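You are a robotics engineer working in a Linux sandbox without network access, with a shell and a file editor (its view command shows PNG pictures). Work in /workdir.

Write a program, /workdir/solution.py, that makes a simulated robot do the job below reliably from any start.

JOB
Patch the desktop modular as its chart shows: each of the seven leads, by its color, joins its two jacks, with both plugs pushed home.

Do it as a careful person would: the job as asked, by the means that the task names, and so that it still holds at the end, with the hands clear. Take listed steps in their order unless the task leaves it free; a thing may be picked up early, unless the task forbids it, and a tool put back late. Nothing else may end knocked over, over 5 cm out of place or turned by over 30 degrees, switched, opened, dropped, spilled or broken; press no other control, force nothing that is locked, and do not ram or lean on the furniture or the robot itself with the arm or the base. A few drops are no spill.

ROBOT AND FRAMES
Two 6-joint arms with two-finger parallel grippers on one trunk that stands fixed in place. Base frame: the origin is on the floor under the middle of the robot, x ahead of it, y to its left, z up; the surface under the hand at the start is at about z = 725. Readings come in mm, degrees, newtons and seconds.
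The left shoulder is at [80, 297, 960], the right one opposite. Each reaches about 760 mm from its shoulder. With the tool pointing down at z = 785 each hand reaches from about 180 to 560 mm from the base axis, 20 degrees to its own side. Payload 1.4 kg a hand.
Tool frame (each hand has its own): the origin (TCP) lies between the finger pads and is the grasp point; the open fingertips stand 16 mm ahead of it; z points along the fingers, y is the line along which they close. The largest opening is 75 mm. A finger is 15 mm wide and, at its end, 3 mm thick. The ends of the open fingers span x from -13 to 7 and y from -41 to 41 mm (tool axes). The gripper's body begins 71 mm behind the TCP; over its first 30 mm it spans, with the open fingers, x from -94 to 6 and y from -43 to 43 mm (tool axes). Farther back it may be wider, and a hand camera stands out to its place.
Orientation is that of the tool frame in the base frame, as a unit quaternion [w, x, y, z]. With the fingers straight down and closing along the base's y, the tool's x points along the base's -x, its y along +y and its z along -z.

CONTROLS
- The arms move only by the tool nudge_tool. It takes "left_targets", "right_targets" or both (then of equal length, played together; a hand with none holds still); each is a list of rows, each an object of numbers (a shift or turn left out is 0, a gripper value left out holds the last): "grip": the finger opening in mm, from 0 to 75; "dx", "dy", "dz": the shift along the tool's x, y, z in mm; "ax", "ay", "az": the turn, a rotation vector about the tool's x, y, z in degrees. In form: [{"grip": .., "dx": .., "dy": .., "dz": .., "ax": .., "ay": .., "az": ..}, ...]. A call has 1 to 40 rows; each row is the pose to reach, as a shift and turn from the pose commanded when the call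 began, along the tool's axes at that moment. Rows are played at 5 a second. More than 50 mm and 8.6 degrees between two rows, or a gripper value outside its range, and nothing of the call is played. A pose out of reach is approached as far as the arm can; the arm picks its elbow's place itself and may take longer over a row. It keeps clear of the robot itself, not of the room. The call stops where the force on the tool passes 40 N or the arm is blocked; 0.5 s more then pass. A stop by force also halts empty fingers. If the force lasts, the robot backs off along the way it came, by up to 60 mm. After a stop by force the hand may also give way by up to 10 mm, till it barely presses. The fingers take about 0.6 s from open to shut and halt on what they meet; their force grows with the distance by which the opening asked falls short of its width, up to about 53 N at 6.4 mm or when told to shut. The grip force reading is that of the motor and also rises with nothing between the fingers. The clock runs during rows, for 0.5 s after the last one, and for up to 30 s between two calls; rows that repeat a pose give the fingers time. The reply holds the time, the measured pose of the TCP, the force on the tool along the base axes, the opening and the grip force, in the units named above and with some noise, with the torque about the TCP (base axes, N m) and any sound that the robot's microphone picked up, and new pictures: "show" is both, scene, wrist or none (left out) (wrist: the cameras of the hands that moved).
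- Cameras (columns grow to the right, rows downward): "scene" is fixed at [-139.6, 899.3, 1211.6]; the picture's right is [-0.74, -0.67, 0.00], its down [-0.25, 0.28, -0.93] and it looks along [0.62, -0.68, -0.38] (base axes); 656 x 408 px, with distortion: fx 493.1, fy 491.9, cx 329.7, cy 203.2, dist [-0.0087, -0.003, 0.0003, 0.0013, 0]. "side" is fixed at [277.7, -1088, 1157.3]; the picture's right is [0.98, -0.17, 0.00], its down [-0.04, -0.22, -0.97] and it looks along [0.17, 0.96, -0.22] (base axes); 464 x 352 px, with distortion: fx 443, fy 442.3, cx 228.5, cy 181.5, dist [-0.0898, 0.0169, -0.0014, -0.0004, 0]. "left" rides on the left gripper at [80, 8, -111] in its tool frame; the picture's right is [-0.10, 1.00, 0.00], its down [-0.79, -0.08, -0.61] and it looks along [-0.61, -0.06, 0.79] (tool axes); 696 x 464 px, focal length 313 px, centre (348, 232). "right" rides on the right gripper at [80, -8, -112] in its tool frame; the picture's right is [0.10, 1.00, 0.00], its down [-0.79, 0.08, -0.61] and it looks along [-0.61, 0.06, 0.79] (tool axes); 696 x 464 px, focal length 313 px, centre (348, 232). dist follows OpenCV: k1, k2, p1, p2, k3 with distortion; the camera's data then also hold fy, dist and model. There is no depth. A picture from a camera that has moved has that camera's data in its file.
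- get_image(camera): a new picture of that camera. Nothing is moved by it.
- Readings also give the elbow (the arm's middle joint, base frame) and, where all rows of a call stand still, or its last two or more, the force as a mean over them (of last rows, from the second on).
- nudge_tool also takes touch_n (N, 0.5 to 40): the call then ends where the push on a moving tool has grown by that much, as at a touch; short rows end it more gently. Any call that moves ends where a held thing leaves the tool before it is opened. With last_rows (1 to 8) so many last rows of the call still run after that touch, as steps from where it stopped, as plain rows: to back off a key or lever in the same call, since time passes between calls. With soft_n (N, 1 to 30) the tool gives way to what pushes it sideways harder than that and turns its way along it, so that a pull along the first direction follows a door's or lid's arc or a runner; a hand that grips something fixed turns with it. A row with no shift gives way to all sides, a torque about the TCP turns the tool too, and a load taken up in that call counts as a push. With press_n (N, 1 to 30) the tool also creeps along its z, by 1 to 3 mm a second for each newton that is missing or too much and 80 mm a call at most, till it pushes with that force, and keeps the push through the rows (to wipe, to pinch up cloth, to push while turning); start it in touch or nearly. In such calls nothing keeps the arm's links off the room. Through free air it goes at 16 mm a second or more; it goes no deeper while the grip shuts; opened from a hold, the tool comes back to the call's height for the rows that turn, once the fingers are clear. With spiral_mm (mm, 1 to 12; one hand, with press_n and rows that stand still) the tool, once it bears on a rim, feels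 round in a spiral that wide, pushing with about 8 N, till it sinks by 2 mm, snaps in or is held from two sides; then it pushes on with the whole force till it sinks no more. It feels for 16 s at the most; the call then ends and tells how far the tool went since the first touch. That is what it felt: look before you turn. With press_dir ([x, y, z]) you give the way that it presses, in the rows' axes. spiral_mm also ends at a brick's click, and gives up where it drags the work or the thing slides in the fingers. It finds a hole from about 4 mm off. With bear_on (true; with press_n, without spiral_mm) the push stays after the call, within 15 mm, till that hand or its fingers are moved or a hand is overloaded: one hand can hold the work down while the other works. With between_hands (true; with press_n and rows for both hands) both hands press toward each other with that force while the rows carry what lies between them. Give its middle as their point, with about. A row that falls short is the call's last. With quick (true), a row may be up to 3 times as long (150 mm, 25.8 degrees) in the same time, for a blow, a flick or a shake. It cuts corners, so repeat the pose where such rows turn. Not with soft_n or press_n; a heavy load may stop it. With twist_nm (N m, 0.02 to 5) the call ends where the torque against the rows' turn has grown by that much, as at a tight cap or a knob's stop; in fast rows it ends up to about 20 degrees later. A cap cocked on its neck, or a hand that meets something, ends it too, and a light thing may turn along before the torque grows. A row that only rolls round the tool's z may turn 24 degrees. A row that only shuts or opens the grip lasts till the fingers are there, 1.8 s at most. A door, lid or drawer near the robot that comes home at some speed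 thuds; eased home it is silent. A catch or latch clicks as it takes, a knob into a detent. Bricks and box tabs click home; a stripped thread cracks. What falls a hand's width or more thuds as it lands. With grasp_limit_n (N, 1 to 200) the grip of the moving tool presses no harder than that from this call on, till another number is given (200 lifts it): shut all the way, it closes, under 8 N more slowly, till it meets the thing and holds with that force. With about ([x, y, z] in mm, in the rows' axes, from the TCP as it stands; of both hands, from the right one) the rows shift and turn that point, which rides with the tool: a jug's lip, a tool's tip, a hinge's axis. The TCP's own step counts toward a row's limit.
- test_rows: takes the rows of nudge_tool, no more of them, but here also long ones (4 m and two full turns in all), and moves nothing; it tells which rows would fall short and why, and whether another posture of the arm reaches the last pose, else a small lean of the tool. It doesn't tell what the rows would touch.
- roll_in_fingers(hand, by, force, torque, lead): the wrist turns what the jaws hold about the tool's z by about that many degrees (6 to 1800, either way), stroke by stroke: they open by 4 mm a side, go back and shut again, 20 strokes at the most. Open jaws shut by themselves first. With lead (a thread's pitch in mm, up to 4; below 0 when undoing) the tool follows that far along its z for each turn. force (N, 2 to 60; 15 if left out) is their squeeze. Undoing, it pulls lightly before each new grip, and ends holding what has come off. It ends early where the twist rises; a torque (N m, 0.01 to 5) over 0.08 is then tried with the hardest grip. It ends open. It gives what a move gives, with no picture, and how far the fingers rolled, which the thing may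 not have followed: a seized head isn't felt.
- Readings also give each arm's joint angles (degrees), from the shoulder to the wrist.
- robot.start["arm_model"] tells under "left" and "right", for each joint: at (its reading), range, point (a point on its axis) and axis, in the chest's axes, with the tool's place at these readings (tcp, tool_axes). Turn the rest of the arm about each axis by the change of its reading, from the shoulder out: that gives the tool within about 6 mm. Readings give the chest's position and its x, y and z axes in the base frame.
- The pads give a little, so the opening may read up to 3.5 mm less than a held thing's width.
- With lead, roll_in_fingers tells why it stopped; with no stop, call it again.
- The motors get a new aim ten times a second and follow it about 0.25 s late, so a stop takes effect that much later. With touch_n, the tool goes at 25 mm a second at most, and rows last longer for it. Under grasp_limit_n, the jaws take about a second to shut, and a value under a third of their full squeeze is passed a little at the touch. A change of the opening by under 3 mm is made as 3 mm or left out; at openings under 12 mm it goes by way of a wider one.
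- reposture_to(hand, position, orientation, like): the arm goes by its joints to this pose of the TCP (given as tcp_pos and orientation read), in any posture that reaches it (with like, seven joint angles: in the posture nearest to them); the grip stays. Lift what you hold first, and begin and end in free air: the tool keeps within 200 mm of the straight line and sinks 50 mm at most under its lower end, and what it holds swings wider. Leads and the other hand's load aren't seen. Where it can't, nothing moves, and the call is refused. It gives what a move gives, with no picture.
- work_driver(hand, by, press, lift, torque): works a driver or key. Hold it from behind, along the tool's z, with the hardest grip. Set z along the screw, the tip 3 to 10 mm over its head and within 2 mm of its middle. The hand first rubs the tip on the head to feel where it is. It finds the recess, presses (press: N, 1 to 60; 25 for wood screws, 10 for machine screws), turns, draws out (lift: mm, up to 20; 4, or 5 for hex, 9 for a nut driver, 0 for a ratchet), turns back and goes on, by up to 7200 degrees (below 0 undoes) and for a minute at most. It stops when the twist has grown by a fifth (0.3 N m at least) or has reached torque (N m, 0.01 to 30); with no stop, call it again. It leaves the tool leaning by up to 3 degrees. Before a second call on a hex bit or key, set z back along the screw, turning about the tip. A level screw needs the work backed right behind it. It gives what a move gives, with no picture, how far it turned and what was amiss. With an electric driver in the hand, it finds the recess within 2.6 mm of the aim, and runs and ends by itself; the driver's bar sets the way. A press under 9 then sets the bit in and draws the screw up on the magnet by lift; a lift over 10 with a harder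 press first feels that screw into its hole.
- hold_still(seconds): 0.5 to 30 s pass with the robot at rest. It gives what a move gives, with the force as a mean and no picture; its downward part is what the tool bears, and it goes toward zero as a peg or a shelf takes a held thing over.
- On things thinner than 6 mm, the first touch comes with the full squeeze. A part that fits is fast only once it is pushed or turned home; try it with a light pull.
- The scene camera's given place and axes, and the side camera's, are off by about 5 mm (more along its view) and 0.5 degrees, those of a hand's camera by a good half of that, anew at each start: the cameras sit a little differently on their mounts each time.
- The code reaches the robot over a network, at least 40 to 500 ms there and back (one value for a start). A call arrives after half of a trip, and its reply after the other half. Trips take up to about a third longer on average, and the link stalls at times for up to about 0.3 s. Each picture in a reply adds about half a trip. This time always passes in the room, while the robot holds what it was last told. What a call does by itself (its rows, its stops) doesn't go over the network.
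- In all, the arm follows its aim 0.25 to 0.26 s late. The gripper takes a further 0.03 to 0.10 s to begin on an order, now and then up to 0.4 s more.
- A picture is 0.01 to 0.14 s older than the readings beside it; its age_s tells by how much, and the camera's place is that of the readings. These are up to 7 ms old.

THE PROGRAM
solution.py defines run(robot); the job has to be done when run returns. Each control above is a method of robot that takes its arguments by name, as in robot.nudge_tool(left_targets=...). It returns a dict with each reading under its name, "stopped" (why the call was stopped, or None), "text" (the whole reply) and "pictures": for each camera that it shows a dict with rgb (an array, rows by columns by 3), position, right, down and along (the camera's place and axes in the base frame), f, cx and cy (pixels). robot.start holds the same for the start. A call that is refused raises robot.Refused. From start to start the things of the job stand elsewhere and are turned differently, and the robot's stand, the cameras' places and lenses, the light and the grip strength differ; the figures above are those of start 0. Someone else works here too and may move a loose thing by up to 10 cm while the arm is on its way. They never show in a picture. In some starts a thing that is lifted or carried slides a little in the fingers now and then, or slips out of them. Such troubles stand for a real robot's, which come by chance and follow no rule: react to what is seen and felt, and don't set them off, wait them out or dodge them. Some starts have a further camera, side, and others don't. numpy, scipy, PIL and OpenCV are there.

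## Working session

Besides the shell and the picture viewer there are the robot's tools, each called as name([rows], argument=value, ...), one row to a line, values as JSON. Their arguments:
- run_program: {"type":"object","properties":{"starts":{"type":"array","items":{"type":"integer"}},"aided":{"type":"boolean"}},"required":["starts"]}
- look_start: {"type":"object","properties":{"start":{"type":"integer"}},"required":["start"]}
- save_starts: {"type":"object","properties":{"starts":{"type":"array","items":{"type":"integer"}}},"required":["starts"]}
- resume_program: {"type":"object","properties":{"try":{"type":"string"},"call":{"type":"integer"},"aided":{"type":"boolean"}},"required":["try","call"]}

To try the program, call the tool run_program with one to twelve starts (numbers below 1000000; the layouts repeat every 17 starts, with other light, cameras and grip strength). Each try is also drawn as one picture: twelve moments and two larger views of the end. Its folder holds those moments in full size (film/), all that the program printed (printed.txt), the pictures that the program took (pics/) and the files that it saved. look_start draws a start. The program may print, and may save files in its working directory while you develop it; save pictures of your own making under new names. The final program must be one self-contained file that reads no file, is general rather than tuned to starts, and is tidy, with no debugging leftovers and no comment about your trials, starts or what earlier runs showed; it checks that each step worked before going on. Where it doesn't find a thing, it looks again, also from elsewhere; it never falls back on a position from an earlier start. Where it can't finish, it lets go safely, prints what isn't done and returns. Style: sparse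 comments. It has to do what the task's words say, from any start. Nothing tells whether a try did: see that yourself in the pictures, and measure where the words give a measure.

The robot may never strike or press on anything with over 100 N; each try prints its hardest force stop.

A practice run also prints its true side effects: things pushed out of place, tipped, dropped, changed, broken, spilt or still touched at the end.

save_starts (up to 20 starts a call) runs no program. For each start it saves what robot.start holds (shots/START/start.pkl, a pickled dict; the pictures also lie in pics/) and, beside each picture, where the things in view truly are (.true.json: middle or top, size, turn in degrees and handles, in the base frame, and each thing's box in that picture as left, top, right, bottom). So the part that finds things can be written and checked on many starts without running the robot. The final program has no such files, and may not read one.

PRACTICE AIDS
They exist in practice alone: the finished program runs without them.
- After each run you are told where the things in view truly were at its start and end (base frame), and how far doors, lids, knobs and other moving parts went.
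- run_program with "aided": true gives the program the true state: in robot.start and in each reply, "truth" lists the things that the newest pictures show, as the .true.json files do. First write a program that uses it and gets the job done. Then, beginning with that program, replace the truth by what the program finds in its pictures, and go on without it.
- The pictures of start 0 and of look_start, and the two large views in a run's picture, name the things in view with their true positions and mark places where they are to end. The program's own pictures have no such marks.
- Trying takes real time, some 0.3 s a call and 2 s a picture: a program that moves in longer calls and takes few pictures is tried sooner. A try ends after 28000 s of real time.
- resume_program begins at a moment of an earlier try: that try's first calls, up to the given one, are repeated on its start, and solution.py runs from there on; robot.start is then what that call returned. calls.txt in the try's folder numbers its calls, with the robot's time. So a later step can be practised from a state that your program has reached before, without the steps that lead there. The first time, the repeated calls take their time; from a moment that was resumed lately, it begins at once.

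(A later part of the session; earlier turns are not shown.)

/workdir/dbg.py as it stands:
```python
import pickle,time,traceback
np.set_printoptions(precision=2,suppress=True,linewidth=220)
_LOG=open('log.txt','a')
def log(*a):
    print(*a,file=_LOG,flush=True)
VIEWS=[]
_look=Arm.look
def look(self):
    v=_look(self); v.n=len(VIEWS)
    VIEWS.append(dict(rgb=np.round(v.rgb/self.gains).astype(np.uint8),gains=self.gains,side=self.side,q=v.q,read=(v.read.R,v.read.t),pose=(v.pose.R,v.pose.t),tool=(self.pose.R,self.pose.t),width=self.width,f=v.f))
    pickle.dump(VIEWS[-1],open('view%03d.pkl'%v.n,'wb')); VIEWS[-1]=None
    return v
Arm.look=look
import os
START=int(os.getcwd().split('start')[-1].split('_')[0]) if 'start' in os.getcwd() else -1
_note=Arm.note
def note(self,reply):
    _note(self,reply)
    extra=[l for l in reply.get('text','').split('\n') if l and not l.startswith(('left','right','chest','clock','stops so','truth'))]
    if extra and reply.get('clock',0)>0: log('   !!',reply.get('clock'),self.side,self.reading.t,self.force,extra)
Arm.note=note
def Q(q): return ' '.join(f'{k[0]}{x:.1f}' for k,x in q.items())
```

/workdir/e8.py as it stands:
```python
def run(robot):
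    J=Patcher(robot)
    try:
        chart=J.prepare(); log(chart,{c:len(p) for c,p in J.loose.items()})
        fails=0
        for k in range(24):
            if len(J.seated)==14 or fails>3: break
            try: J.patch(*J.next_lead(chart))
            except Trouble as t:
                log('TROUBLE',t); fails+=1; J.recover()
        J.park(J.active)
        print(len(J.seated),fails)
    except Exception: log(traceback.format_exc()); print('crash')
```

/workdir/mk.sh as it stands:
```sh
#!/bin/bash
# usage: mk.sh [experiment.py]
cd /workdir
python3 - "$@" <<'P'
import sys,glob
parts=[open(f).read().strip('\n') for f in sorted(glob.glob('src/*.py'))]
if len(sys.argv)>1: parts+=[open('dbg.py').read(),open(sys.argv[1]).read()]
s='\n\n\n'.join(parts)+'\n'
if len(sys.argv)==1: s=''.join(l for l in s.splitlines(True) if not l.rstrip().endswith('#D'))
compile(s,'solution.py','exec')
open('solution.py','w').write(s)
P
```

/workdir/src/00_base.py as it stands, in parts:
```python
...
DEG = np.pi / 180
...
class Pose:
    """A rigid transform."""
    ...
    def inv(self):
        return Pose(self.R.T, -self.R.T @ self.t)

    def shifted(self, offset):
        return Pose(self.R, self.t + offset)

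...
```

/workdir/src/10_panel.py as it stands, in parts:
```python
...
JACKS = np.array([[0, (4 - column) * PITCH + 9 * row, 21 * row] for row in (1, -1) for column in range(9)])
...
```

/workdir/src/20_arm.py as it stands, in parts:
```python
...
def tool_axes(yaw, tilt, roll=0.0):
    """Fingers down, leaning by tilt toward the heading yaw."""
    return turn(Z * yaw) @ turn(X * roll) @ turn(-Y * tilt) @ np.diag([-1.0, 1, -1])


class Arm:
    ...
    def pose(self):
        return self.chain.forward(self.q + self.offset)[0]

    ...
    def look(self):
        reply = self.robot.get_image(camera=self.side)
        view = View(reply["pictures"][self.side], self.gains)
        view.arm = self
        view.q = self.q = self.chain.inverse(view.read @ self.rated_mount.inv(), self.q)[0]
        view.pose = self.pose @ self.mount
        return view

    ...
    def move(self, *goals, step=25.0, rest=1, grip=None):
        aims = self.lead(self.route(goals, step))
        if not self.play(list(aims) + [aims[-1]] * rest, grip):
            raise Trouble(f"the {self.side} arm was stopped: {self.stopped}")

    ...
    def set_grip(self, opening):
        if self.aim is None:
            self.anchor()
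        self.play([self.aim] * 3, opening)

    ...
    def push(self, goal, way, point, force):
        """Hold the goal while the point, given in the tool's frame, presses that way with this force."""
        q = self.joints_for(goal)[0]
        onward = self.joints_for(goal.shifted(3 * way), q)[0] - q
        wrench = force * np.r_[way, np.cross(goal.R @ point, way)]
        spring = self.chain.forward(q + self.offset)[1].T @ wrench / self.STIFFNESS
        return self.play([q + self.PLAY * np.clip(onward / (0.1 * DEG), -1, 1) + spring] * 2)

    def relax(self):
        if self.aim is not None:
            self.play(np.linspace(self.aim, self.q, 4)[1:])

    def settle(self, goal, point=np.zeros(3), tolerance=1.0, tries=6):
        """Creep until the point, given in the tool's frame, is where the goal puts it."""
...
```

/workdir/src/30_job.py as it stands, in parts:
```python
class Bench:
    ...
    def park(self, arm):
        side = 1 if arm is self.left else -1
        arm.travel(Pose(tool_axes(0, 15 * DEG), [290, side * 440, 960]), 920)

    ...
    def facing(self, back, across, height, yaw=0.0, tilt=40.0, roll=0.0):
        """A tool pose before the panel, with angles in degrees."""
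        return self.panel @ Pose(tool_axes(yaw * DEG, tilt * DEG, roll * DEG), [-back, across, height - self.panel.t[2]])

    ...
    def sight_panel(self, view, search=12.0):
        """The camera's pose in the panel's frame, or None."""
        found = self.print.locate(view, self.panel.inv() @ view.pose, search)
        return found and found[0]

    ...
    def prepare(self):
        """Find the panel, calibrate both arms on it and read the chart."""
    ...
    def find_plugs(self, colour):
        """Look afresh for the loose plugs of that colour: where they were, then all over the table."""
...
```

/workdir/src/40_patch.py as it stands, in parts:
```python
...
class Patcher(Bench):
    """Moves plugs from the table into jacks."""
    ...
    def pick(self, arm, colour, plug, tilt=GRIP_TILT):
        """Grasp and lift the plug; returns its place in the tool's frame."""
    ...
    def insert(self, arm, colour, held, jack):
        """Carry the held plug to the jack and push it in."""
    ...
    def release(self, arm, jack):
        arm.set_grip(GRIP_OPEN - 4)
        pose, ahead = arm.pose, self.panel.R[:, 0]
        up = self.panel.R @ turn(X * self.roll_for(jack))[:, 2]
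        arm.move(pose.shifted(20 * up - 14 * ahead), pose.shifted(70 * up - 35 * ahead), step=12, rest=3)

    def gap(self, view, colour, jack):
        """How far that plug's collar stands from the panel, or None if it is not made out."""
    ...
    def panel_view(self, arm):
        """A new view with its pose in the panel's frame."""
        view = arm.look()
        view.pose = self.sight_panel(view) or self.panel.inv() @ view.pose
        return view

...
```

```bash
cd /workdir; for s in 3 0; do echo == $s; grep -E '^(PATCH|TROUBLE| GAP|cal| place|   !!|\{|Trace|  File|[A-Z][a-zA-Z]*Err)' runs/009_start$s/log.txt | cut -c1-170 | sed "s/'//g; s/  */ /g"; done
```

```text
== 3
calibrated left 7 True [482.65 257. 783.06] 0.9987731135168996 [ 0. -0.16 0.08 3.24 -2.68 1.11] [ 0.14 -0.54 4.51]
calibrated right 12 True [483.88 270.45 783.06] 2.630461688268051 [ 0.9 -0.26 0.77 0.43 1.4 -0.41] [-2.2 -1.5 3.12]
{0: red, 11: red, 9: orange, 14: orange, 1: yellow, 13: yellow, 2: green, 12: green, 3: blue, 15: blue, 5: purple, 16: purple, 6: white, 17: wh
PATCH 87 orange 14 left [-82.32 151.72 -34.23] 4 [17, -57] roll 0
 GAP 22 orange 14 [-11.86 0.05 0.13] b1.0 c1.0 p0.2 f0.4 r0.9 t0.4
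PATCH 146 orange 9 left [-82.16 194.14 -36.04] 52 [25, -57] roll 0
 GAP 30 orange 9 [-14.03 -0.33 -0.06] b1.0 c0.8 p0.2 f1.0 r0.9 t0.4
PATCH 243 purple 5 left [-100.07 -179.29 -35.71] 4 [34, -57] roll 0
 GAP 37 purple 5 [-11.53 -0.11 -0.3 ] b1.0 c1.0 p0.2 f1.0 r1.0 t0.3
PATCH 317 purple 16 left [ -93.35 -221.9 -42.29] -39 [30, 8] roll 0
 GAP 43 purple 16 [-13.64 0.42 -0.24] b1.0 c0.8 p0.3 f1.0 r1.0 t0.3
PATCH 375 green 12 left [-82.17 226.73 -40. ] 3 [25, -57] roll 0
 GAP 49 green 12 [-11.84 -0.05 -0.52] b1.0 c0.7 p0.2 f1.0 r1.0 t0.2
PATCH 436 green 2 left [-81.03 267.09 -37.88] 52 [28, -57] roll 0
 GAP 55 green 2 [-11.26 -0.07 -0.47] b1.0 c0.8 p0.2 f1.0 r0.9 t0.4
PATCH 496 yellow 13 left [ -98.93 -328.12 -33.8 ] 3 [25, -57] roll -12
 GAP 63 yellow 13 [-11.72 -0.47 0.18] b1.0 c0.8 p0.2 f0.9 r0.9 t0.4
PATCH 594 yellow 1 left [-131.76 -326.38 -35.71] -71 [35, -57] roll 0
 GAP 69 yellow 1 [-13.23 -0.79 -0.18] b1.0 c0.8 p0.5 f0.1 r0.9 t0.4
PATCH 665 red 0 left [-86.8 377.02 -35.03] 4 [41, -57] roll 0
 GAP 75 red 0 [-13.12 -0.17 -0.22] b1.0 c0.8 p0.5 f1.0 r1.0 t0.2
PATCH 722 red 11 left [-87.47 418.37 -31.87] 48 [24, -57] roll 24
 GAP 81 red 11 [-10.48 0.23 -0.32] b1.0 c1.0 p0.6 f1.0 r1.0 t0.8
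PATCH 786 blue 3 left [-83.09 299.95 -38.42] 3 [31, -57] roll 0
 GAP 87 blue 3 [-12.93 0.07 -0.08] b1.0 c1.0 p0.3 f1.0 r0.9 t0.3
PATCH 843 blue 15 left [-84.47 340.69 -38.17] 63 [36, -57] roll 0
 GAP 93 blue 15 [-12. 0.25 -0.04] b1.0 c1.0 p0.3 f1.0 r1.0 t0.4
PATCH 908 white 6 left [ -97.67 -249.7 -35.21] 3 [39, -57] roll 0
TROUBLE the white plug is not where it was seen
PATCH 920 white 6 left [ -97.87 -251.58 -35.3 ] 3 [39, -57] roll 0
TROUBLE the white plug is not where it was seen
PATCH 932 white 6 left [ -97.77 -251.51 -35.57] 3 [39, -57] roll 0
TROUBLE the white plug is not where it was seen
PATCH 946 white 6 left [ -95.96 -252.18 -35.16] 3 [39, -57] roll 0
TROUBLE the white plug is not where it was seen
== 0
calibrated left 7 True [553.99 193.5 780.84] 5.332157192354002 [ 0. -0.02 0.01 2.03 0.4 -2.65] [ 2.45 1.59 -0.4 ]
calibrated right 13 True [555.48 200.07 778.99] 6.372409256414202 [ 0.79 0.04 0.55 -1.7 -0.37 -3.08] [0.83 0.31 0.05]
{0: red, 11: red, 9: orange, 14: orange, 1: yellow, 13: yellow, 2: green, 12: green, 3: blue, 15: blue, 5: purple, 16: purple, 6: white, 17: wh
PATCH 86 orange 14 left [-96.75 142.61 -34.5 ] -1 [24, -57] roll 0
 GAP 23 orange 14 [-12.75 0.18 0.06] b1.0 c1.0 p0.5 f0.8 r0.9 t0.4
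PATCH 139 orange 9 left [-89.68 183.68 -35.03] 61 [39, -57] roll 0
 GAP 30 orange 9 [-11.39 -0.3 -0.15] b1.0 c0.8 p0.3 f0.8 r0.9 t0.6
PATCH 205 purple 5 left [-114.91 -209.3 -37.91] 2 [51, -57] roll 0
 GAP 37 purple 5 [-13.48 0.01 -0.44] b1.0 c0.8 p0.4 f1.0 r1.0 t0.2
PATCH 281 purple 16 left [-114.55 -251.82 -44.49] -52 [57, 14] roll 0
TROUBLE the purple plug is not where it was seen
PATCH 303 purple 16 left [-114.45 -251.92 -44.34] -52 [57, 13] roll 0
 GAP 49 purple 16 [-23.36 1.37 -0.92] b1.0 c1.0 p0.7 f1.0 r1.0 t0.6
PATCH 428 green 12 left [-85.42 216.15 -39.39] -1 [34, -57] roll 0
 GAP 56 green 12 [-12.63 -0.11 -0.28] b1.0 c0.8 p0.5 f1.0 r0.9 t0.2
PATCH 496 green 2 left [-78.21 256.87 -37.54] 53 [36, -57] roll 0
 GAP 63 green 2 [-12.04 -0.04 -0.73] b1.0 c1.0 p0.2 f1.0 r1.0 t0.6
PATCH 566 white 6 left [-122.85 -285.67 -33.91] 2 [35, -57] roll 0
TROUBLE the white plug is not where it was seen
PATCH 590 white 6 left [-123.22 -285.78 -33.16] 1 [39, -57] roll 0
TROUBLE the white plug is not where it was seen
PATCH 613 white 6 left [-123.6 -285.06 -33.77] 2 [32, -57] roll 0
TROUBLE the white plug is not where it was seen
```

View /workdir/runs/009_start3/film.png

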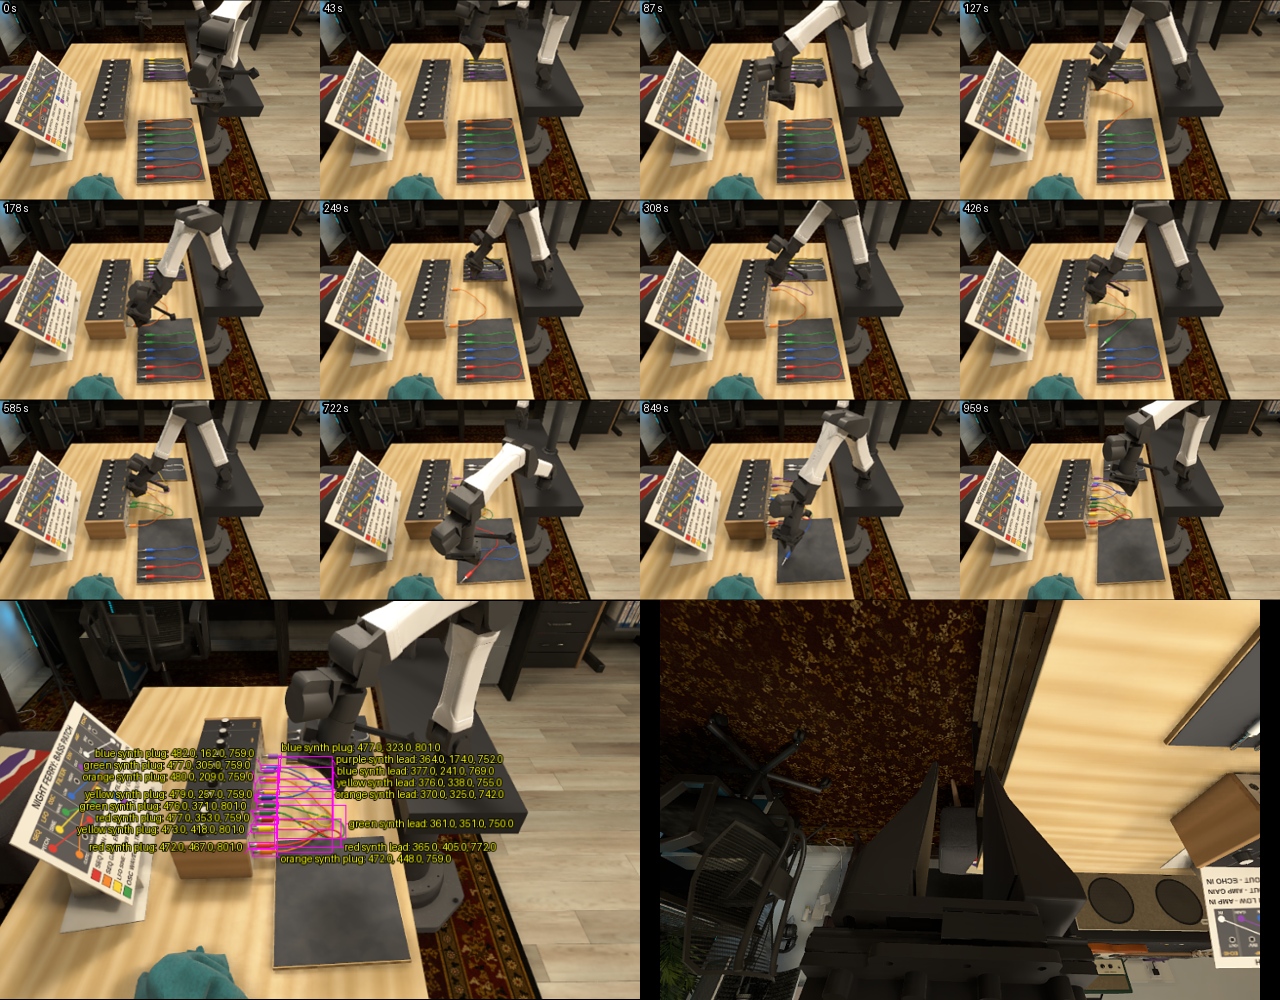

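```bash
cd /workdir; awk '/^PATCH 146/,/^PATCH 243/' runs/009_start3/log.txt | grep -v cand | cut -c1-150 | sed 's/  */ /g'; echo; awk '/^PATCH 722/,/^PATCH 786/' runs/009_start3/log.txt | grep -v cand | cut -c1-150 | sed 's/  */ /g' | tail -22
```

```text
PATCH 146 orange 9 left [-82.16 194.14 -36.04] 52 [25, -57] roll 0
 hover 24 orange [-82.93 192.12 -34.09] yaw 52.7 pitch 0.0 b1.0 c1.0 p1.0 f1.0 r0.8 t0.7
 above [ 1.07 0.14 -5.81] [0.3 0.2 2.5]
 down [ 0.05 0.24 -0.02] [ 1.2 -0.1 2.4]
 closed 12.5 [-0.36 0.62 0.09] [-0.1 -0.6 4.3]
 held 25 12.5 pred [-0.71 0. 12.01] [-41.15 0. 41.42] seen [-0.14 0.07 12.7 ] [-40.84 0.19 41.74] b0.2 c0.0 p0.8 f0.9 r0.9 t1.0
 held 26 12.5 pred [-0.71 0. 12.01] [-41.15 0. 41.42] seen [-0.24 -0.02 13.05] [-41.08 0.03 41.91] b0.3 c0.0 p0.8 f0.3 r1.0 t1.0
 local True [-1.18 -0.05 0.83]
 creep -10 [-12.29 -0.13 -1.43] [-4.1 -2.6 1.2]
 creep -7.5 [-7.27 1.27 0.94] [-4.5 -1.7 1.7]
 creep -5 [-5.45 0.81 0.2 ] [-3.5 -0.5 1.1]
 creep -2.5 [-2.99 0.79 -0.17] [-1.8 -0.7 0.6]
 creep 0 [-0.98 -0.95 -0.36] [-3.9 -1.8 1.3]
 creep 2.5 [-0.73 -0.29 -1.01] [-5.6 -1.8 3.8]
 push 3.0 [-0.29 -1.05 -0.74] [-7.8 -1.6 3.1]
 push 6.0 [ 0.26 -1.29 -0.42] [-9.8 -1.9 3.6]
 relaxed [-0.66 -0.05 -0.55] [-3.7 -0.3 2. ]
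 held 27 12.5 pred [-0.48 -0.01 12.53] [-41.11 0.02 41.66] seen [-0.32 0.04 13.23] [-41.34 -0.01 41.81] b0.3 c0.0 p1.0 f0.6 r1.0 t0.7
 local True [-1.08 0.1 0.76]
 creep -10 [-10.42 -0.15 -0.03] [-3.7 -0.5 2.1]
 creep -7.5 [-8.03 0.33 0.27] [-3.8 -1.6 0.9]
 creep -5 [-8.32 -0.95 -3.18] [ 2.2 2.1 -2.1]
 creep -2.5 [-0.94 0.11 0.46] [-1.2 0.3 -2.4]
 creep 0 [-2.04 -0.21 -2.88] [-3.4 -1.9 1.7]
 creep 2.5 [-1.73 0.07 -2.65] [-4.5 -1. 1.8]
 push 3.0 [-1.25 -0.39 -2.52] [-6.1 -1.6 2.3]
 push 6.0 [-0.74 -0.67 -2.25] [-8.3 -1.5 3.4]
 relaxed [-1.75 -0.02 -2.79] [-1.7 -0.9 0.8]
 held 28 12.5 pred [-0.4 0.01 12.88] [-41.23 0. 41.74] seen [-0.47 -0.02 13.51] [-41.54 -0.24 42.02] b0.4 c0.0 p0.8 f0.8 r1.0 t0.8
 local True [-1.01 0.14 0.7 ]
 creep -10 [-10.71 1.13 -0.31] [-2.4 -0.7 1.4]
 creep -7.5 [-7.42 -0.38 -0.24] [-4.1 -1. 1.3]
 creep -5 [-4.59 1.4 0.91] [-1.9 -0.4 0.9]
 creep -2.5 [-4.45 0.87 -1.56] [-0.9 1.5 1.5]
 creep 0 [-0.83 0.79 0.61] [-3.8 -1.4 1.3]
 creep 2.5 [ 1.29 -0.21 -1.07] [-3.7 -1. 1.2]
 push 3.0 [ 4.9 0.31 -0.57] [-4.7 -1.9 0.3]
 push 3.0 [ 8.47 -0.18 -0.58] [-5.9 -0.9 1.3]
 push 3.0 [ 9.38 -0.22 -0.9 ] [-8. -0.7 3.1]
 push 6.0 [10.32 -0.66 -0.38] [-8.3 -2. 2.6]
 push 9.0 [11.43 -0.87 0.11] [-9.6 -1.2 0.9]
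 push 12.0 [12.65 -1.09 0.44] [-10.7 -2.4 0.6]
 push 12.0 [12.75 -0.92 0.41] [-10.8 -0.6 0.3]
 push 15.0 [13.46 -1.31 0.82] [-14.3 -2.7 0.7]
 push 18.0 [18.66 -1.64 1.79] [-10. -1.6 -3.3]
 push 18.0 [19.18 -1.7 1.4 ] [-16.5 -2. 0.9]
 relaxed [15.98 -0.05 -0.18] [-1.7 1.3 2.2]
 held 29 12.5 pred [-0.43 -0. 13.19] [-41.39 -0.12 41.88] seen [-0.62 -0.13 13.8 ] [-41.49 -0.7 42.61] b0.6 c0.0 p0.3 f0.4 r1.0 t0.8
 GAP 30 orange 9 [-14.03 -0.33 -0.06] b1.0 c0.8 p0.2 f1.0 r0.9 t0.4
PATCH 243 purple 5 left [-100.07 -179.29 -35.71] 4 [34, -57] roll 0

 creep -10 [-11.02 -1.19 -1.03] [-1.3 1.5 -2.8]
 creep -7.5 [-7.19 -0.63 -1.66] [-2.8 0.7 1.7]
 creep -5 [-5.12 1.43 0.34] [-2.8 -0.3 1.5]
 creep -2.5 [-0.83 -0.71 0.63] [-3.8 0.7 1.8]
 creep 0 [-0.66 -0.83 0.17] [-3.6 1. 1.4]
 creep 2.5 [ 2.27 2.08 -0.5 ] [-3.3 0.4 1.9]
 push 3.0 [ 5.52 1.56 -0.27] [-4.7 -0.6 1.6]
 push 3.0 [ 8.18 1.8 -0.23] [-4.7 0.2 3.1]
 push 3.0 [ 8.6 1.75 -0.26] [-7.7 0.5 1.5]
 push 6.0 [10.03 1.42 0.12] [-8.2 -0.5 2. ]
 push 6.0 [10.68 1.72 -0.15] [-9.5 0. 2.9]
 push 9.0 [16.37 0.84 0.86] [-6.3 0.7 -0.2]
 push 9.0 [17.69 1.45 0.24] [-11.4 -0.4 4. ]
 push 9.0 [17.99 1.15 0.11] [-12. 0.8 4.7]
 push 12.0 [18.52 1.02 0.59] [-13. -0.6 3.4]
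 push 15.0 [19.59 1.26 1.21] [-15.2 -0.2 2.9]
 push 18.0 [20.79 0.39 1.49] [-16.7 0.2 2.6]
 push 18.0 [20.95 0.5 1.45] [-17.6 -0.8 3. ]
 relaxed [17.84 1.24 -0.26] [-2.5 -0.7 3.2]
 held 80 12.5 pred [-0.97 -0. 11.95] [-41.72 -0.13 40.92] seen [-0.65 0. 12.92] [-41.21 -0.41 42.17] b0.3 c0.0 p0.2 f0.1 r0.9 t0.0
 GAP 81 red 11 [-10.48 0.23 -0.32] b1.0 c1.0 p0.6 f1.0 r1.0 t0.8
PATCH 786 blue 3 left [-83.09 299.95 -38.42] 3 [31, -57] roll 0
```

```bash
cd /workdir; cat > e9.py <<'E'
def run(robot):
    J=Patcher(robot)
    try:
        J.prepare(); A=J.left
        for jack in (2,4):
            c='orange'
            plug=min(J.find_plugs(c),key=lambda p:p.point[1])
            held=J.pick(A,c,plug); J.insert(A,c,held,jack); J.release(A,jack); J.seated[jack]=c
            J.loose[c]=[p for p in J.loose[c] if p is not plug]
            g=J.gap(J.panel_view(A),c,jack) or 12
            for top in (21,30,39,48,-15):
                P=J.panel; v=A.look(); cam=J.sight_panel(v)
                if cam: P=v.pose@cam.inv()
                G=P@Pose(tool_axes(0,60*DEG),JACKS[jack]+[-g-24,0,5]); f=P.R[:,0]
                A.move(G.shifted(Z*50-f*20),G.shifted(Z*14),step=12,grip=30); A.settle(G,tolerance=1.0); A.set_grip(0)
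                d=lambda: P.inv()(A.pose.t)-P.inv()(G.t)
                log('grasped',A.width,d())
                pt=G.inv()(P(JACKS[jack]+[-g-20,0,0]))
                for F in np.arange(3,abs(top)+1,3):
                    sg=np.sign(top)
                    ok=A.push(G.shifted(f*(d()[0]+sg*(3-.1*F))),f*sg,pt,F); log('  F',sg*F,d(),A.force,(A.aim-A.q)/DEG if A.aim is not None else None)
                    if not ok or d()[0]<-12: break
                A.relax(); log('relaxed',d())
                J.release(A,jack); A.move(J.facing(80,JACKS[jack,1],870,0,36),rest=3)
                g=J.gap(J.panel_view(A),c,jack) or g
                if top==48:
                    A.move(J.facing(70,JACKS[jack,1]+10,860,-60,20),rest=3,grip=75); A.look()
                    A.move(J.facing(80,JACKS[jack,1],870,0,36),rest=3)
        J.park(J.active)
    except Exception: log(traceback.format_exc()); print('crash')
E
./mk.sh e9.py; tail -12 runs/009_start16/log.txt | cut -c1-150; grep -E '^(PATCH|TROUBLE| GAP|cal| place|   !!)' runs/009_start{16,2}/log.txt -h | cut -c1-130 | sed "s/'//g; s/  */ /g"
```

```text
    log('TROUBLE',t); fails+=1; J.recover()
                                ~~~~~~~~~^^
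  File "solution.py", line 1114, in recover
    arm.move(arm.pose.shifted(Z * max(10, 860 - arm.pose.t[2])), step=15)
    ~~~~~~~~^^^^^^^^^^^^^^^^^^^^^^^^^^^^^^^^^^^^^^^^^^^^^^^^^^^^^^^^^^^^^
  File "solution.py", line 628, in move
    aims = self.lead(self.route(goals, step))
                     ~~~~~~~~~~^^^^^^^^^^^^^
  File "solution.py", line 619, in route
    raise Trouble(f"the {self.side} arm cannot reach its goal")
<run_path>.Trouble: the left arm cannot reach its goal

calibrated left 7 True [492.1 56.07 780.24] -5.402075635759381 [-0. 0.05 0.78 2.42 -0.47 -6.75] [-0.09 1.39 -0.78]
calibrated right 13 True [497.17 63.44 779.56] -4.098550955981612 [ 0.67 0.18 0.44 0.94 -0.44 -0.16] [ 5.96 2.5 -3.29]
PATCH 78 purple 5 right [ -99.28 -190.56 -37.89] 2 [40, 25] roll 0
 GAP 23 purple 5 [-11.72 -0.52 -0.27] b1.0 c0.8 p0.5 f0.9 r0.9 t0.4
PATCH 126 purple 16 right [ -89.82 -232.96 -43.59] -50 [53, 28] roll 0
 GAP 30 purple 16 [-11.41 -0.24 -0.13] b1.0 c1.0 p0.4 f1.0 r1.0 t0.6
PATCH 197 green 12 left [-113.64 241.06 -41.71] 2 [12, -57] roll 0
 GAP 36 green 12 [-11.73 -0.17 -0.47] b1.0 c0.8 p0.4 f1.0 r1.0 t0.3
PATCH 247 green 2 left [-118.81 282.06 -35.87] 53 [24, -57] roll 0
 GAP 42 green 2 [-13.13 -0.1 -0.5 ] b1.0 c1.0 p0.2 f1.0 r1.0 t0.6
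PATCH 299 yellow 13 right [ -86.23 -338.84 -33.24] 2 [-57, 13] roll -12
 GAP 48 yellow 13 [-12. -0.11 0.56] b1.0 c0.8 p0.3 f1.0 r0.9 t0.4
PATCH 296 yellow 1 left [-112.75 -340.74 -31.63] -77 [-57, -57] roll 0
 place [302.17 80. 731.56] [-195.68 2.58 -48. ] 0.016792202
TROUBLE the left arm cannot reach its goal
calibrated left 7 True [538.56 129.3 781.27] 5.865977191050466 [ 0. -0.48 0.83 1.61 -1.16 -0.29] [-1.18 3.35 6.39]
calibrated right 13 True [538.32 128.95 780.84] 5.800945492844282 [ 0.01 -0.06 0.63 3.19 2.77 3.54] [-0.69 0.05 2.34]
PATCH 74 purple 5 right [-118.3 -139.52 -40.58] 2 [54, 27] roll 0
 GAP 23 purple 5 [-13.53 -0.5 -0.54] b1.0 c1.0 p0.4 f1.0 r1.0 t0.4
PATCH 120 purple 16 right [-118.65 -184.84 -40.65] -45 [45, 29] roll 0
 GAP 30 purple 16 [-11.67 0.12 -0.14] b1.0 c0.8 p0.0 f1.0 r1.0 t0.4
PATCH 187 orange 9 left [-86.08 210.11 -34.56] -4 [25, -57] roll 0
 GAP 36 orange 9 [-11.61 -0.35 0.02] b1.0 c1.0 p0.4 f0.8 r0.9 t0.3
PATCH 229 orange 14 left [-76.15 249.08 -35.18] 12 [27, -57] roll 24
 GAP 42 orange 14 [-10.84 0.35 -0.35] b1.0 c0.8 p0.6 f0.7 r1.0 t0.2
PATCH 280 white 6 right [-126.02 -214.13 -38.2 ] 0 [41, 41] roll 0
 GAP 48 white 6 [-13.74 -0.36 -0.1 ] b0.9 c1.0 p0.5 f0.8 r0.4 t0.3
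PATCH 329 white 17 right [-124.42 -257.74 -38.49] -46 [15, 39] roll 0
TROUBLE the white plug is not where it was seen
PATCH 277 white 17 left [ 150.19 -189.58 -43.69] 18 [-57, -57] roll 0
TROUBLE no arm reaches the white plug
PATCH 347 white 17 right [ -83.25 -241.41 -17.5 ] -46 [15, 32] roll 0
TROUBLE the white plug is not where it was seen
PATCH 359 white 17 right [-121.87 -261.23 -37.99] -47 [15, 39] roll 0
TROUBLE the white plug is not where it was seen
```

run_program(starts=[0,4])

```text
start 0: the program ran to its end; ended at 507 s after 368 calls; force stops 3, the hardest at 40 N; side effects: none; picture: runs/010_start0/film.png
truly, at the start (base frame, mm): red synth lead middle [333.0, 568.0, 740.0]; red synth plug middle [457.0, 582.0, 744.0], turned -92.0 degrees; red synth plug middle [456.0, 545.0, 744.0], turned -92.0 degrees; orange synth lead middle [326.0, 346.0, 740.0]; orange synth plug middle [450.0, 360.0, 744.0], turned -92.0 degrees; orange synth plug middle [449.0, 324.0, 744.0], turned -92.0 degrees; yellow synth lead middle [338.0, -194.0, 740.0]; yellow synth plug middle [462.0, -176.0, 744.0], turned -90.0 degrees; yellow synth plug middle [462.0, -213.0, 744.0], turned -90.0 degrees; green synth lead middle [328.0, 420.0, 740.0]; green synth plug middle [452.0, 434.0, 744.0], turned -92.0 degrees; green synth plug middle [451.0, 397.0, 744.0], turned -92.0 degrees; blue synth lead middle [330.0, 493.0, 740.0]; blue synth plug middle [455.0, 508.0, 744.0], turned -92.0 degrees; blue synth plug middle [453.0, 471.0, 744.0], turned -92.0 degrees; purple synth lead middle [338.0, -46.0, 740.0]
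truly, at the end (base frame, mm): red synth lead middle [333.0, 568.0, 740.0]; red synth plug middle [457.0, 582.0, 744.0], turned -92.0 degrees; red synth plug middle [456.0, 545.0, 744.0], turned -92.0 degrees; orange synth lead middle [438.0, 237.0, 769.0]; orange synth plug middle [549.0, 199.0, 801.0], turned -85.0 degrees; orange synth plug middle [540.0, 295.0, 801.0], turned -84.0 degrees; yellow synth lead middle [338.0, -194.0, 740.0]; yellow synth plug middle [462.0, -176.0, 744.0], turned -90.0 degrees; yellow synth plug middle [462.0, -213.0, 744.0], turned -90.0 degrees; green synth lead middle [328.0, 420.0, 740.0]; green synth plug middle [452.0, 434.0, 744.0], turned -92.0 degrees; green synth plug middle [451.0, 397.0, 744.0], turned -92.0 degrees; blue synth lead middle [330.0, 493.0, 740.0]; blue synth plug middle [455.0, 508.0, 744.0], turned -92.0 degrees; blue synth plug middle [453.0, 471.0, 744.0], turned -92.0 degrees; purple synth lead middle [338.0, -46.0, 740.0]

start 4: the program ran to its end; ended at 477 s after 353 calls; force stops 4, the hardest at 40 N; side effects: none; picture: runs/010_start4/film.png
truly, at the start (base frame, mm): red synth lead middle [281.0, 563.0, 740.0]; red synth plug middle [405.0, 577.0, 744.0], turned -92.0 degrees; red synth plug middle [403.0, 540.0, 744.0], turned -92.0 degrees; orange synth lead middle [271.0, 341.0, 740.0]; orange synth plug middle [396.0, 355.0, 744.0], turned -92.0 degrees; orange synth plug middle [395.0, 318.0, 744.0], turned -92.0 degrees; yellow synth lead middle [282.0, -196.0, 740.0]; yellow synth plug middle [406.0, -179.0, 744.0], turned -91.0 degrees; yellow synth plug middle [405.0, -216.0, 744.0], turned -91.0 degrees; green synth lead middle [274.0, 415.0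, 740.0]; green synth plug middle [399.0, 429.0, 744.0], turned -92.0 degrees; green synth plug middle [397.0, 392.0, 744.0], turned -92.0 degrees; blue synth lead middle [278.0, 489.0, 740.0]; blue synth plug middle [402.0, 503.0, 744.0], turned -92.0 degrees; blue synth plug middle [400.0, 466.0, 744.0], turned -92.0 degrees; purple synth lead middle [284.0, -48.0, 740.0]
truly, at the end (base frame, mm): red synth lead middle [281.0, 563.0, 740.0]; red synth plug middle [405.0, 577.0, 744.0], turned -92.0 degrees; red synth plug middle [403.0, 540.0, 744.0], turned -92.0 degrees; orange synth lead middle [406.0, 241.0, 768.0]; orange synth plug middle [510.0, 188.0, 801.0], turned -93.0 degrees; orange synth plug middle [516.0, 284.0, 801.0], turned -93.0 degrees; yellow synth lead middle [282.0, -196.0, 740.0]; yellow synth plug middle [406.0, -179.0, 744.0], turned -91.0 degrees; yellow synth plug middle [405.0, -216.0, 744.0], turned -91.0 degrees; green synth lead middle [274.0, 415.0, 740.0]; green synth plug middle [399.0, 429.0, 744.0], turned -92.0 degrees; green synth plug middle [398.0, 392.0, 744.0], turned -92.0 degrees; blue synth lead middle [278.0, 489.0, 740.0]; blue synth plug middle [402.0, 503.0, 744.0], turned -92.0 degrees; blue synth plug middle [400.0, 466.0, 744.0], turned -92.0 degrees; purple synth lead middle [284.0, -48.0, 740.0]
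```

```bash
cd /workdir; for s in 0 4; do echo == $s; python3 - $s <<'E'
import sys,re
L=open(f'/workdir/runs/010_start{sys.argv[1]}/log.txt').read().split('\n')
for i,l in enumerate(L):
    if l.startswith((' GAP','grasped','relaxed')) or (l.startswith('  F') and (not L[i+1].startswith('  F') or ' -' in l[:6])): print(re.sub(' +',' ',l)[:100])
    if '!!' in l: print('  !!',l[l.find("['"):][:60])
E
done | head -120
```

```text
== 0
 GAP 23 orange 2 [-11.29 -0.33 -0.3 ] b1.0 c0.8 p0.2 f0.8 r1.0 t0.7
grasped 12.6 [-0.95 1.83 -0.67]
 F 18 [9.79 1.8 0.88] [-13.7 -1.3 0.8] [-0.62 -0.22 -4.23 -9.4 -0.4 -0.35]
  !! ['heard: snap']
 F 21 [12.73 2.01 1.35] [-19.6 -1.2 2.6] [ -0.68 -0.33 -5. -10.99 -0.29 -0.34]
relaxed [10.94 1.68 -1.09]
 GAP 25 orange 2 [ 0.27 -0.12 -0.43] b1.0 c1.0 p0.5 f1.0 r1.0 t0.8
grasped 12.6 [ 0.24 -1.7 -0.49]
 F 30 [4.43 0.75 3.25] [-35.5 -2.8 8.8] [ -0.89 -0.68 -7.67 -15.01 0.53 -0.46]
relaxed [1.29 0.38 0.44]
 GAP 27 orange 2 [ 0.1 0. -0.35] b1.0 c1.0 p0.5 f1.0 r1.0 t0.8
grasped 12.6 [0.82 0.16 0.51]
 F 39 [6.23 0.72 4.85] [-39.1 -3.3 7.3] [ -1.24 -1.43 -9.43 -19.66 0.47 -0.35]
relaxed [1.85 0.35 0.57]
 GAP 29 orange 2 [-0.07 -0.03 -0.43] b1.0 c1.0 p0.2 f1.0 r0.9 t0.9
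grasped 12.6 [ 1.94 -1.87 3.02]
 F 33 [6.21 0.77 4.59] [-35.6 -2.1 8.6] [ -1.09 -0.84 -8.55 -16.03 0.34 -0.24]
  !! ['stopped in row 2 (left hand): the force on the tool passed
 F 36 [3.57 0.55 2.58] [-4.4 -1. 3.9] [0. 0. 0. 0. 0. 0.]
relaxed [2.61 0.14 1.4 ]
 GAP 31 orange 2 [-0.1 0.04 -0.46] b1.0 c1.0 p0.5 f1.0 r1.0 t0.7
grasped 12.6 [-1.07 0.47 -0.17]
 F -3 [-1.65 -0.36 0.23] [ 9.7 0.4 -0.4] [ 0.36 -1.42 2.15 0.66 0.48 0.24]
 F -6 [-3.71 -0.27 -0.68] [10.9 1. -0.3] [ 0.4 -1.31 2.06 3.53 0.33 0.25]
 F -9 [-4.91 -0.15 -0.97] [12.3 0.5 1.3] [ 0.52 -1.18 2.86 5.08 0.28 0.27]
 F -12 [-6.12 -0.13 -1.46] [12.7 0.4 0.2] [ 0.6 -0.99 3.45 6.78 0.19 0.27]
 F -15 [-10.24 -0.05 -3.52] [13.6 1.6 -0.6] [ 0.69 -0.84 3.29 9.29 0.27 0.32]
relaxed [-7.41 0.58 -0.9 ]
 GAP 34 orange 2 [-6.01 -0.21 -0.38] b1.0 c1.0 p0.3 f0.7 r0.9 t0.6
 GAP 41 orange 4 [-13.08 0.17 -0.52] b1.0 c1.0 p0.3 f0.8 r1.0 t0.2
grasped 12.6 [-0.12 1.98 -0.83]
 F 21 [11.49 3.67 1.36] [-14.1 -0.4 -0.3] [-1.48 -0.68 -4.25 -9.73 0.95 -0.25]
relaxed [ 9.55 2.58 -0.5 ]
 GAP 43 orange 4 [-2.58 0.06 -0.25] b1.0 c1.0 p0.4 f0.8 r0.9 t0.7
grasped 12.6 [ 0.52 -1.5 0.91]
 F 9 [3.97 1.13 0.74] [-14.2 0.8 3.7] [-1.12 0.9 -3.05 -3.56 -0.3 -0.41]
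  !! ['heard: snap']
 F 30 [9.11 2.38 3.42] [-32.3 -1. 5.8] [ -2.77 -0.5 -6.9 -14.56 1.12 -0.42]
relaxed [5.74 0.48 0.72]
 GAP 45 orange 4 [ 0.33 0.04 -0.23] b1.0 c1.0 p0.4 f1.0 r0.9 t0.8
grasped 12.6 [ 0.69 -0.44 1.06]
 F 36 [6.47 3.01 4.93] [-37.8 -1.3 6.7] [ -3.07 -0.81 -8.24 -17.18 1.97 -0.33]
  !! ['stopped in row 2 (left hand): the force on the tool passed
 F 39 [2.35 0.89 1.95] [-4.3 -0.6 3. ] [0. 0. 0. 0. 0. 0.]
relaxed [1.83 0.95 1.47]
 GAP 47 orange 4 [ 0.25 -0. -0.33] b1.0 c1.0 p0.6 f1.0 r0.9 t0.9
grasped 12.6 [ 0.17 -1.13 -0.01]
 F 36 [6.01 3.13 3.29] [-38. -1.1 6.5] [ -2.95 -1.1 -8.34 -16.75 2.24 -0.4 ]
  !! ['stopped in row 2 (left hand): the force on the tool passed
 F 39 [2.53 1.23 0.78] [-5.3 -1.9 3.5] [0. 0. 0. 0. 0. 0.]
relaxed [ 1.47 0.85 -0.4 ]
 GAP 49 orange 4 [ 0.43 0.01 -0.36] b1.0 c1.0 p0.4 f1.0 r1.0 t0.8
grasped 12.6 [ 0.18 0.76 -0.76]
 F -3 [-0.45 -0.29 0.68] [ 9.6 -1.2 -6.2] [ 0.71 -1.44 1.71 1.45 0.68 0.77]
 F -6 [-0.98 -0.44 0.28] [10.6 -0.4 -4.4] [ 0.98 -1.21 2.31 2.84 0.56 0.69]
 F -9 [-2.4 -0.59 -0.31] [10.3 -0.2 -0.2] [ 1.16 -0.97 2.54 4.76 0.26 0.53]
 F -12 [-3.53 -0.98 -1.12] [12.2 0.6 -0.1] [ 1.36 -0.94 3.05 6.69 -0.03 0.41]
 F -15 [-6.5 -0.68 -1.3 ] [12.3 -0.7 -0.2] [ 1.57 -0.5 2.98 8.74 -0.2 0.47]
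relaxed [-4.68 1.41 -0.04]
 GAP 52 orange 4 [-5.18 -0.25 -0.26] b1.0 c1.0 p0.5 f0.6 r1.0 t0.6
== 4
 GAP 23 orange 2 [-12.3 -0.16 -0.25] b1.0 c0.8 p0.2 f1.0 r0.9 t0.6
grasped 12.5 [-0.01 0.63 0.66]
 F 15 [ 7.36 -0.41 2.35] [-13.8 0.2 1.5] [-0.03 0.27 -3.83 -7.59 -0.26 0.02]
  !! ['heard: snap']
 F 21 [14.6 -0.56 2.74] [-24.7 1.3 7.6] [ 0.06 0.07 -5.89 -10.21 -0.09 0.09]
relaxed [12.63 -0.15 0.77]
 GAP 25 orange 2 [ 0.3 -0.07 -0.43] b1.0 c1.0 p0.4 f1.0 r0.9 t0.9
grasped 12.5 [-0.27 1. -0.04]
 F 30 [ 4.54 -0.24 3.35] [-33.5 1. 7.4] [ 0.24 -0.76 -7.84 -14.78 0.04 -0.02]
relaxed [1.21 0.88 0.19]
 GAP 27 orange 2 [-0.36 0.05 -0.31] b1.0 c1.0 p0.6 f1.0 r0.9 t0.8
grasped 12.5 [-0.39 -0.42 -0.36]
 F 36 [ 4.95 -0.45 3.32] [-38.7 1.8 8.9] [ 0.25 -1.4 -9.17 -17.72 0.04 0.02]
  !! ['stopped in row 2 (left hand): the force on the tool passed
 F 39 [0.74 0.04 0.67] [-3. 0.7 3.6] [0. 0. 0. 0. 0. 0.]
relaxed [0.24 0.01 0.18]
 GAP 29 orange 2 [-0.18 0.02 -0.38] b1.0 c1.0 p0.5 f0.9 r0.9 t0.8
grasped 12.5 [2.67 1.34 2.56]
 F 33 [ 7.12 -1.03 4.85] [-38.7 1.5 10. ] [ 0.13 -0.91 -8.82 -15.64 -0.03 -0.02]
  !! ['stopped in row 2 (left hand): the force on the tool passed
 F 36 [ 3.53 -0.71 2.6 ] [-4.4 -0.7 3.5] [0. 0. 0. 0. 0. 0.]
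relaxed [ 3.01 -0.64 1.91]
 GAP 31 orange 2 [-0.31 0.08 -0.31] b1.0 c1.0 p0.6 f1.0 r0.9 t0.7
grasped 12.5 [0.41 0.02 0.19]
 F -3 [0.48 1.02 0.88] [ 9.1 -0.5 -4.9] [ 0.04 -1.51 2.07 1.21 -0.1 0.05]
 F -6 [-0.6 0.47 0.49] [10.2 0.1 0.2] [-0.07 -1.17 2.38 3.06 -0.17 0.01]
 F -9 [-2.09 0.4 0.19] [11.6 0.6 0.4] [-0.09 -0.94 2.81 5.01 -0.16 0. ]
 F -12 [-3.32 0.93 -0.62] [12. -0.2 1.3] [-0.03 -0.87 3.48 6.78 -0.13 -0.06]
 F -15 [-6.46 1.07 -2.49] [13.7 -0.5 -0.2] [ 0. -0.65 3.85 8.34 -0.07 -0.04]
relaxed [-2.91 1.35 0.46]
 GAP 34 orange 2 [-4.23 -0.09 -0.21] b1.0 c1.0 p0.5 f0.8 r1.0 t0.7
 GAP 40 orange 4 [-11.65 0.04 -0.21] b1.0 c1.0 p0.1 f0.9 r1.0 t0.2
grasped 12.7 [-0.27 1.69 -0.82]
 F 18 [9.04 3.13 0.57] [-14.7 1.7 0.4] [-0.74 -0.47 -3.96 -8.82 0.2 -0.26]
  !! ['heard: snap']
 F 21 [14.06 3.15 0.83] [-15.5 1.9 -0.1] [-0.88 -0.7 -4.82 -9.99 0.44 -0.25]
relaxed [12.16 2.48 -1.13]
 GAP 42 orange 4 [ 0.15 -0.04 -0.28] b1.0 c0.8 p0.6 f1.0 r0.9 t0.8
grasped 12.5 [ 0.28 -1.28 0.01]
 F 30 [4.53 1.78 1.91] [-34.7 3.2 7.2] [ -1.72 -0.9 -7.63 -14.16 0.61 -0.4 ]
relaxed [ 1.03 0.76 -1.24]
 GAP 44 orange 4 [-0.14 -0. -0.2 ] b1.0 c0.8 p0.6 f1.0 r0.9 t0.8
grasped 12.7 [-0.37 0.25 -0.68]
 F 36 [4.35 1.83 2.41] [-38.2 3.3 7.8] [ -1.94 -1.42 -8.87 -17.09 1.11 -0.38]
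  !! ['stopped in row 2 (left hand): the force on the tool passed
 F 39 [ 0.55 0.9 -0.23] [-4.4 -0.4 3.3] [0. 0. 0. 0. 0. 0.]
relaxed [-0.03 0.38 -1.02]
 GAP 46 orange 4 [-0.19 -0.07 -0.2 ] b1.0 c1.0 p0.6 f1.0 r0.9 t0.8
grasped 12.7 [ 0.57 -0.69 0.18]
 F 36 [6.02 2.32 2.87] [-38.6 3.3 7.8] [ -1.92 -1.41 -9.05 -16.7 1.01 -0.41]
  !! ['stopped in row 1 (left hand): the force on the tool passed
 F 39 [2.63 1.1 0.62] [-5.4 -0.3 3. ] [0. 0. 0. 0. 0. 0.]
relaxed [ 1.54 0.76 -0.47]
 GAP 48 orange 4 [-0.09 -0.01 -0.26] b1.0 c1.0 p0.6 f1.0 r1.0 t0.9
grasped 12.7 [ 0.73 2.01 -0.42]
 F -3 [-0.55 0.25 0.57] [10.4 -1.2 -5.7] [ 0.5 -1.31 1.89 0.84 0.4 0.49]
 F -6 [-1.83 0.09 0.06] [10.4 -1.9 -1.4] [ 0.66 -1.2 2.33 2.89 0.37 0.58]
 F -9 [-3.71 -0.2 -0.54] [11.6 -0.8 0.5] [ 0.75 -1.03 2.69 4.89 0.16 0.43]
```

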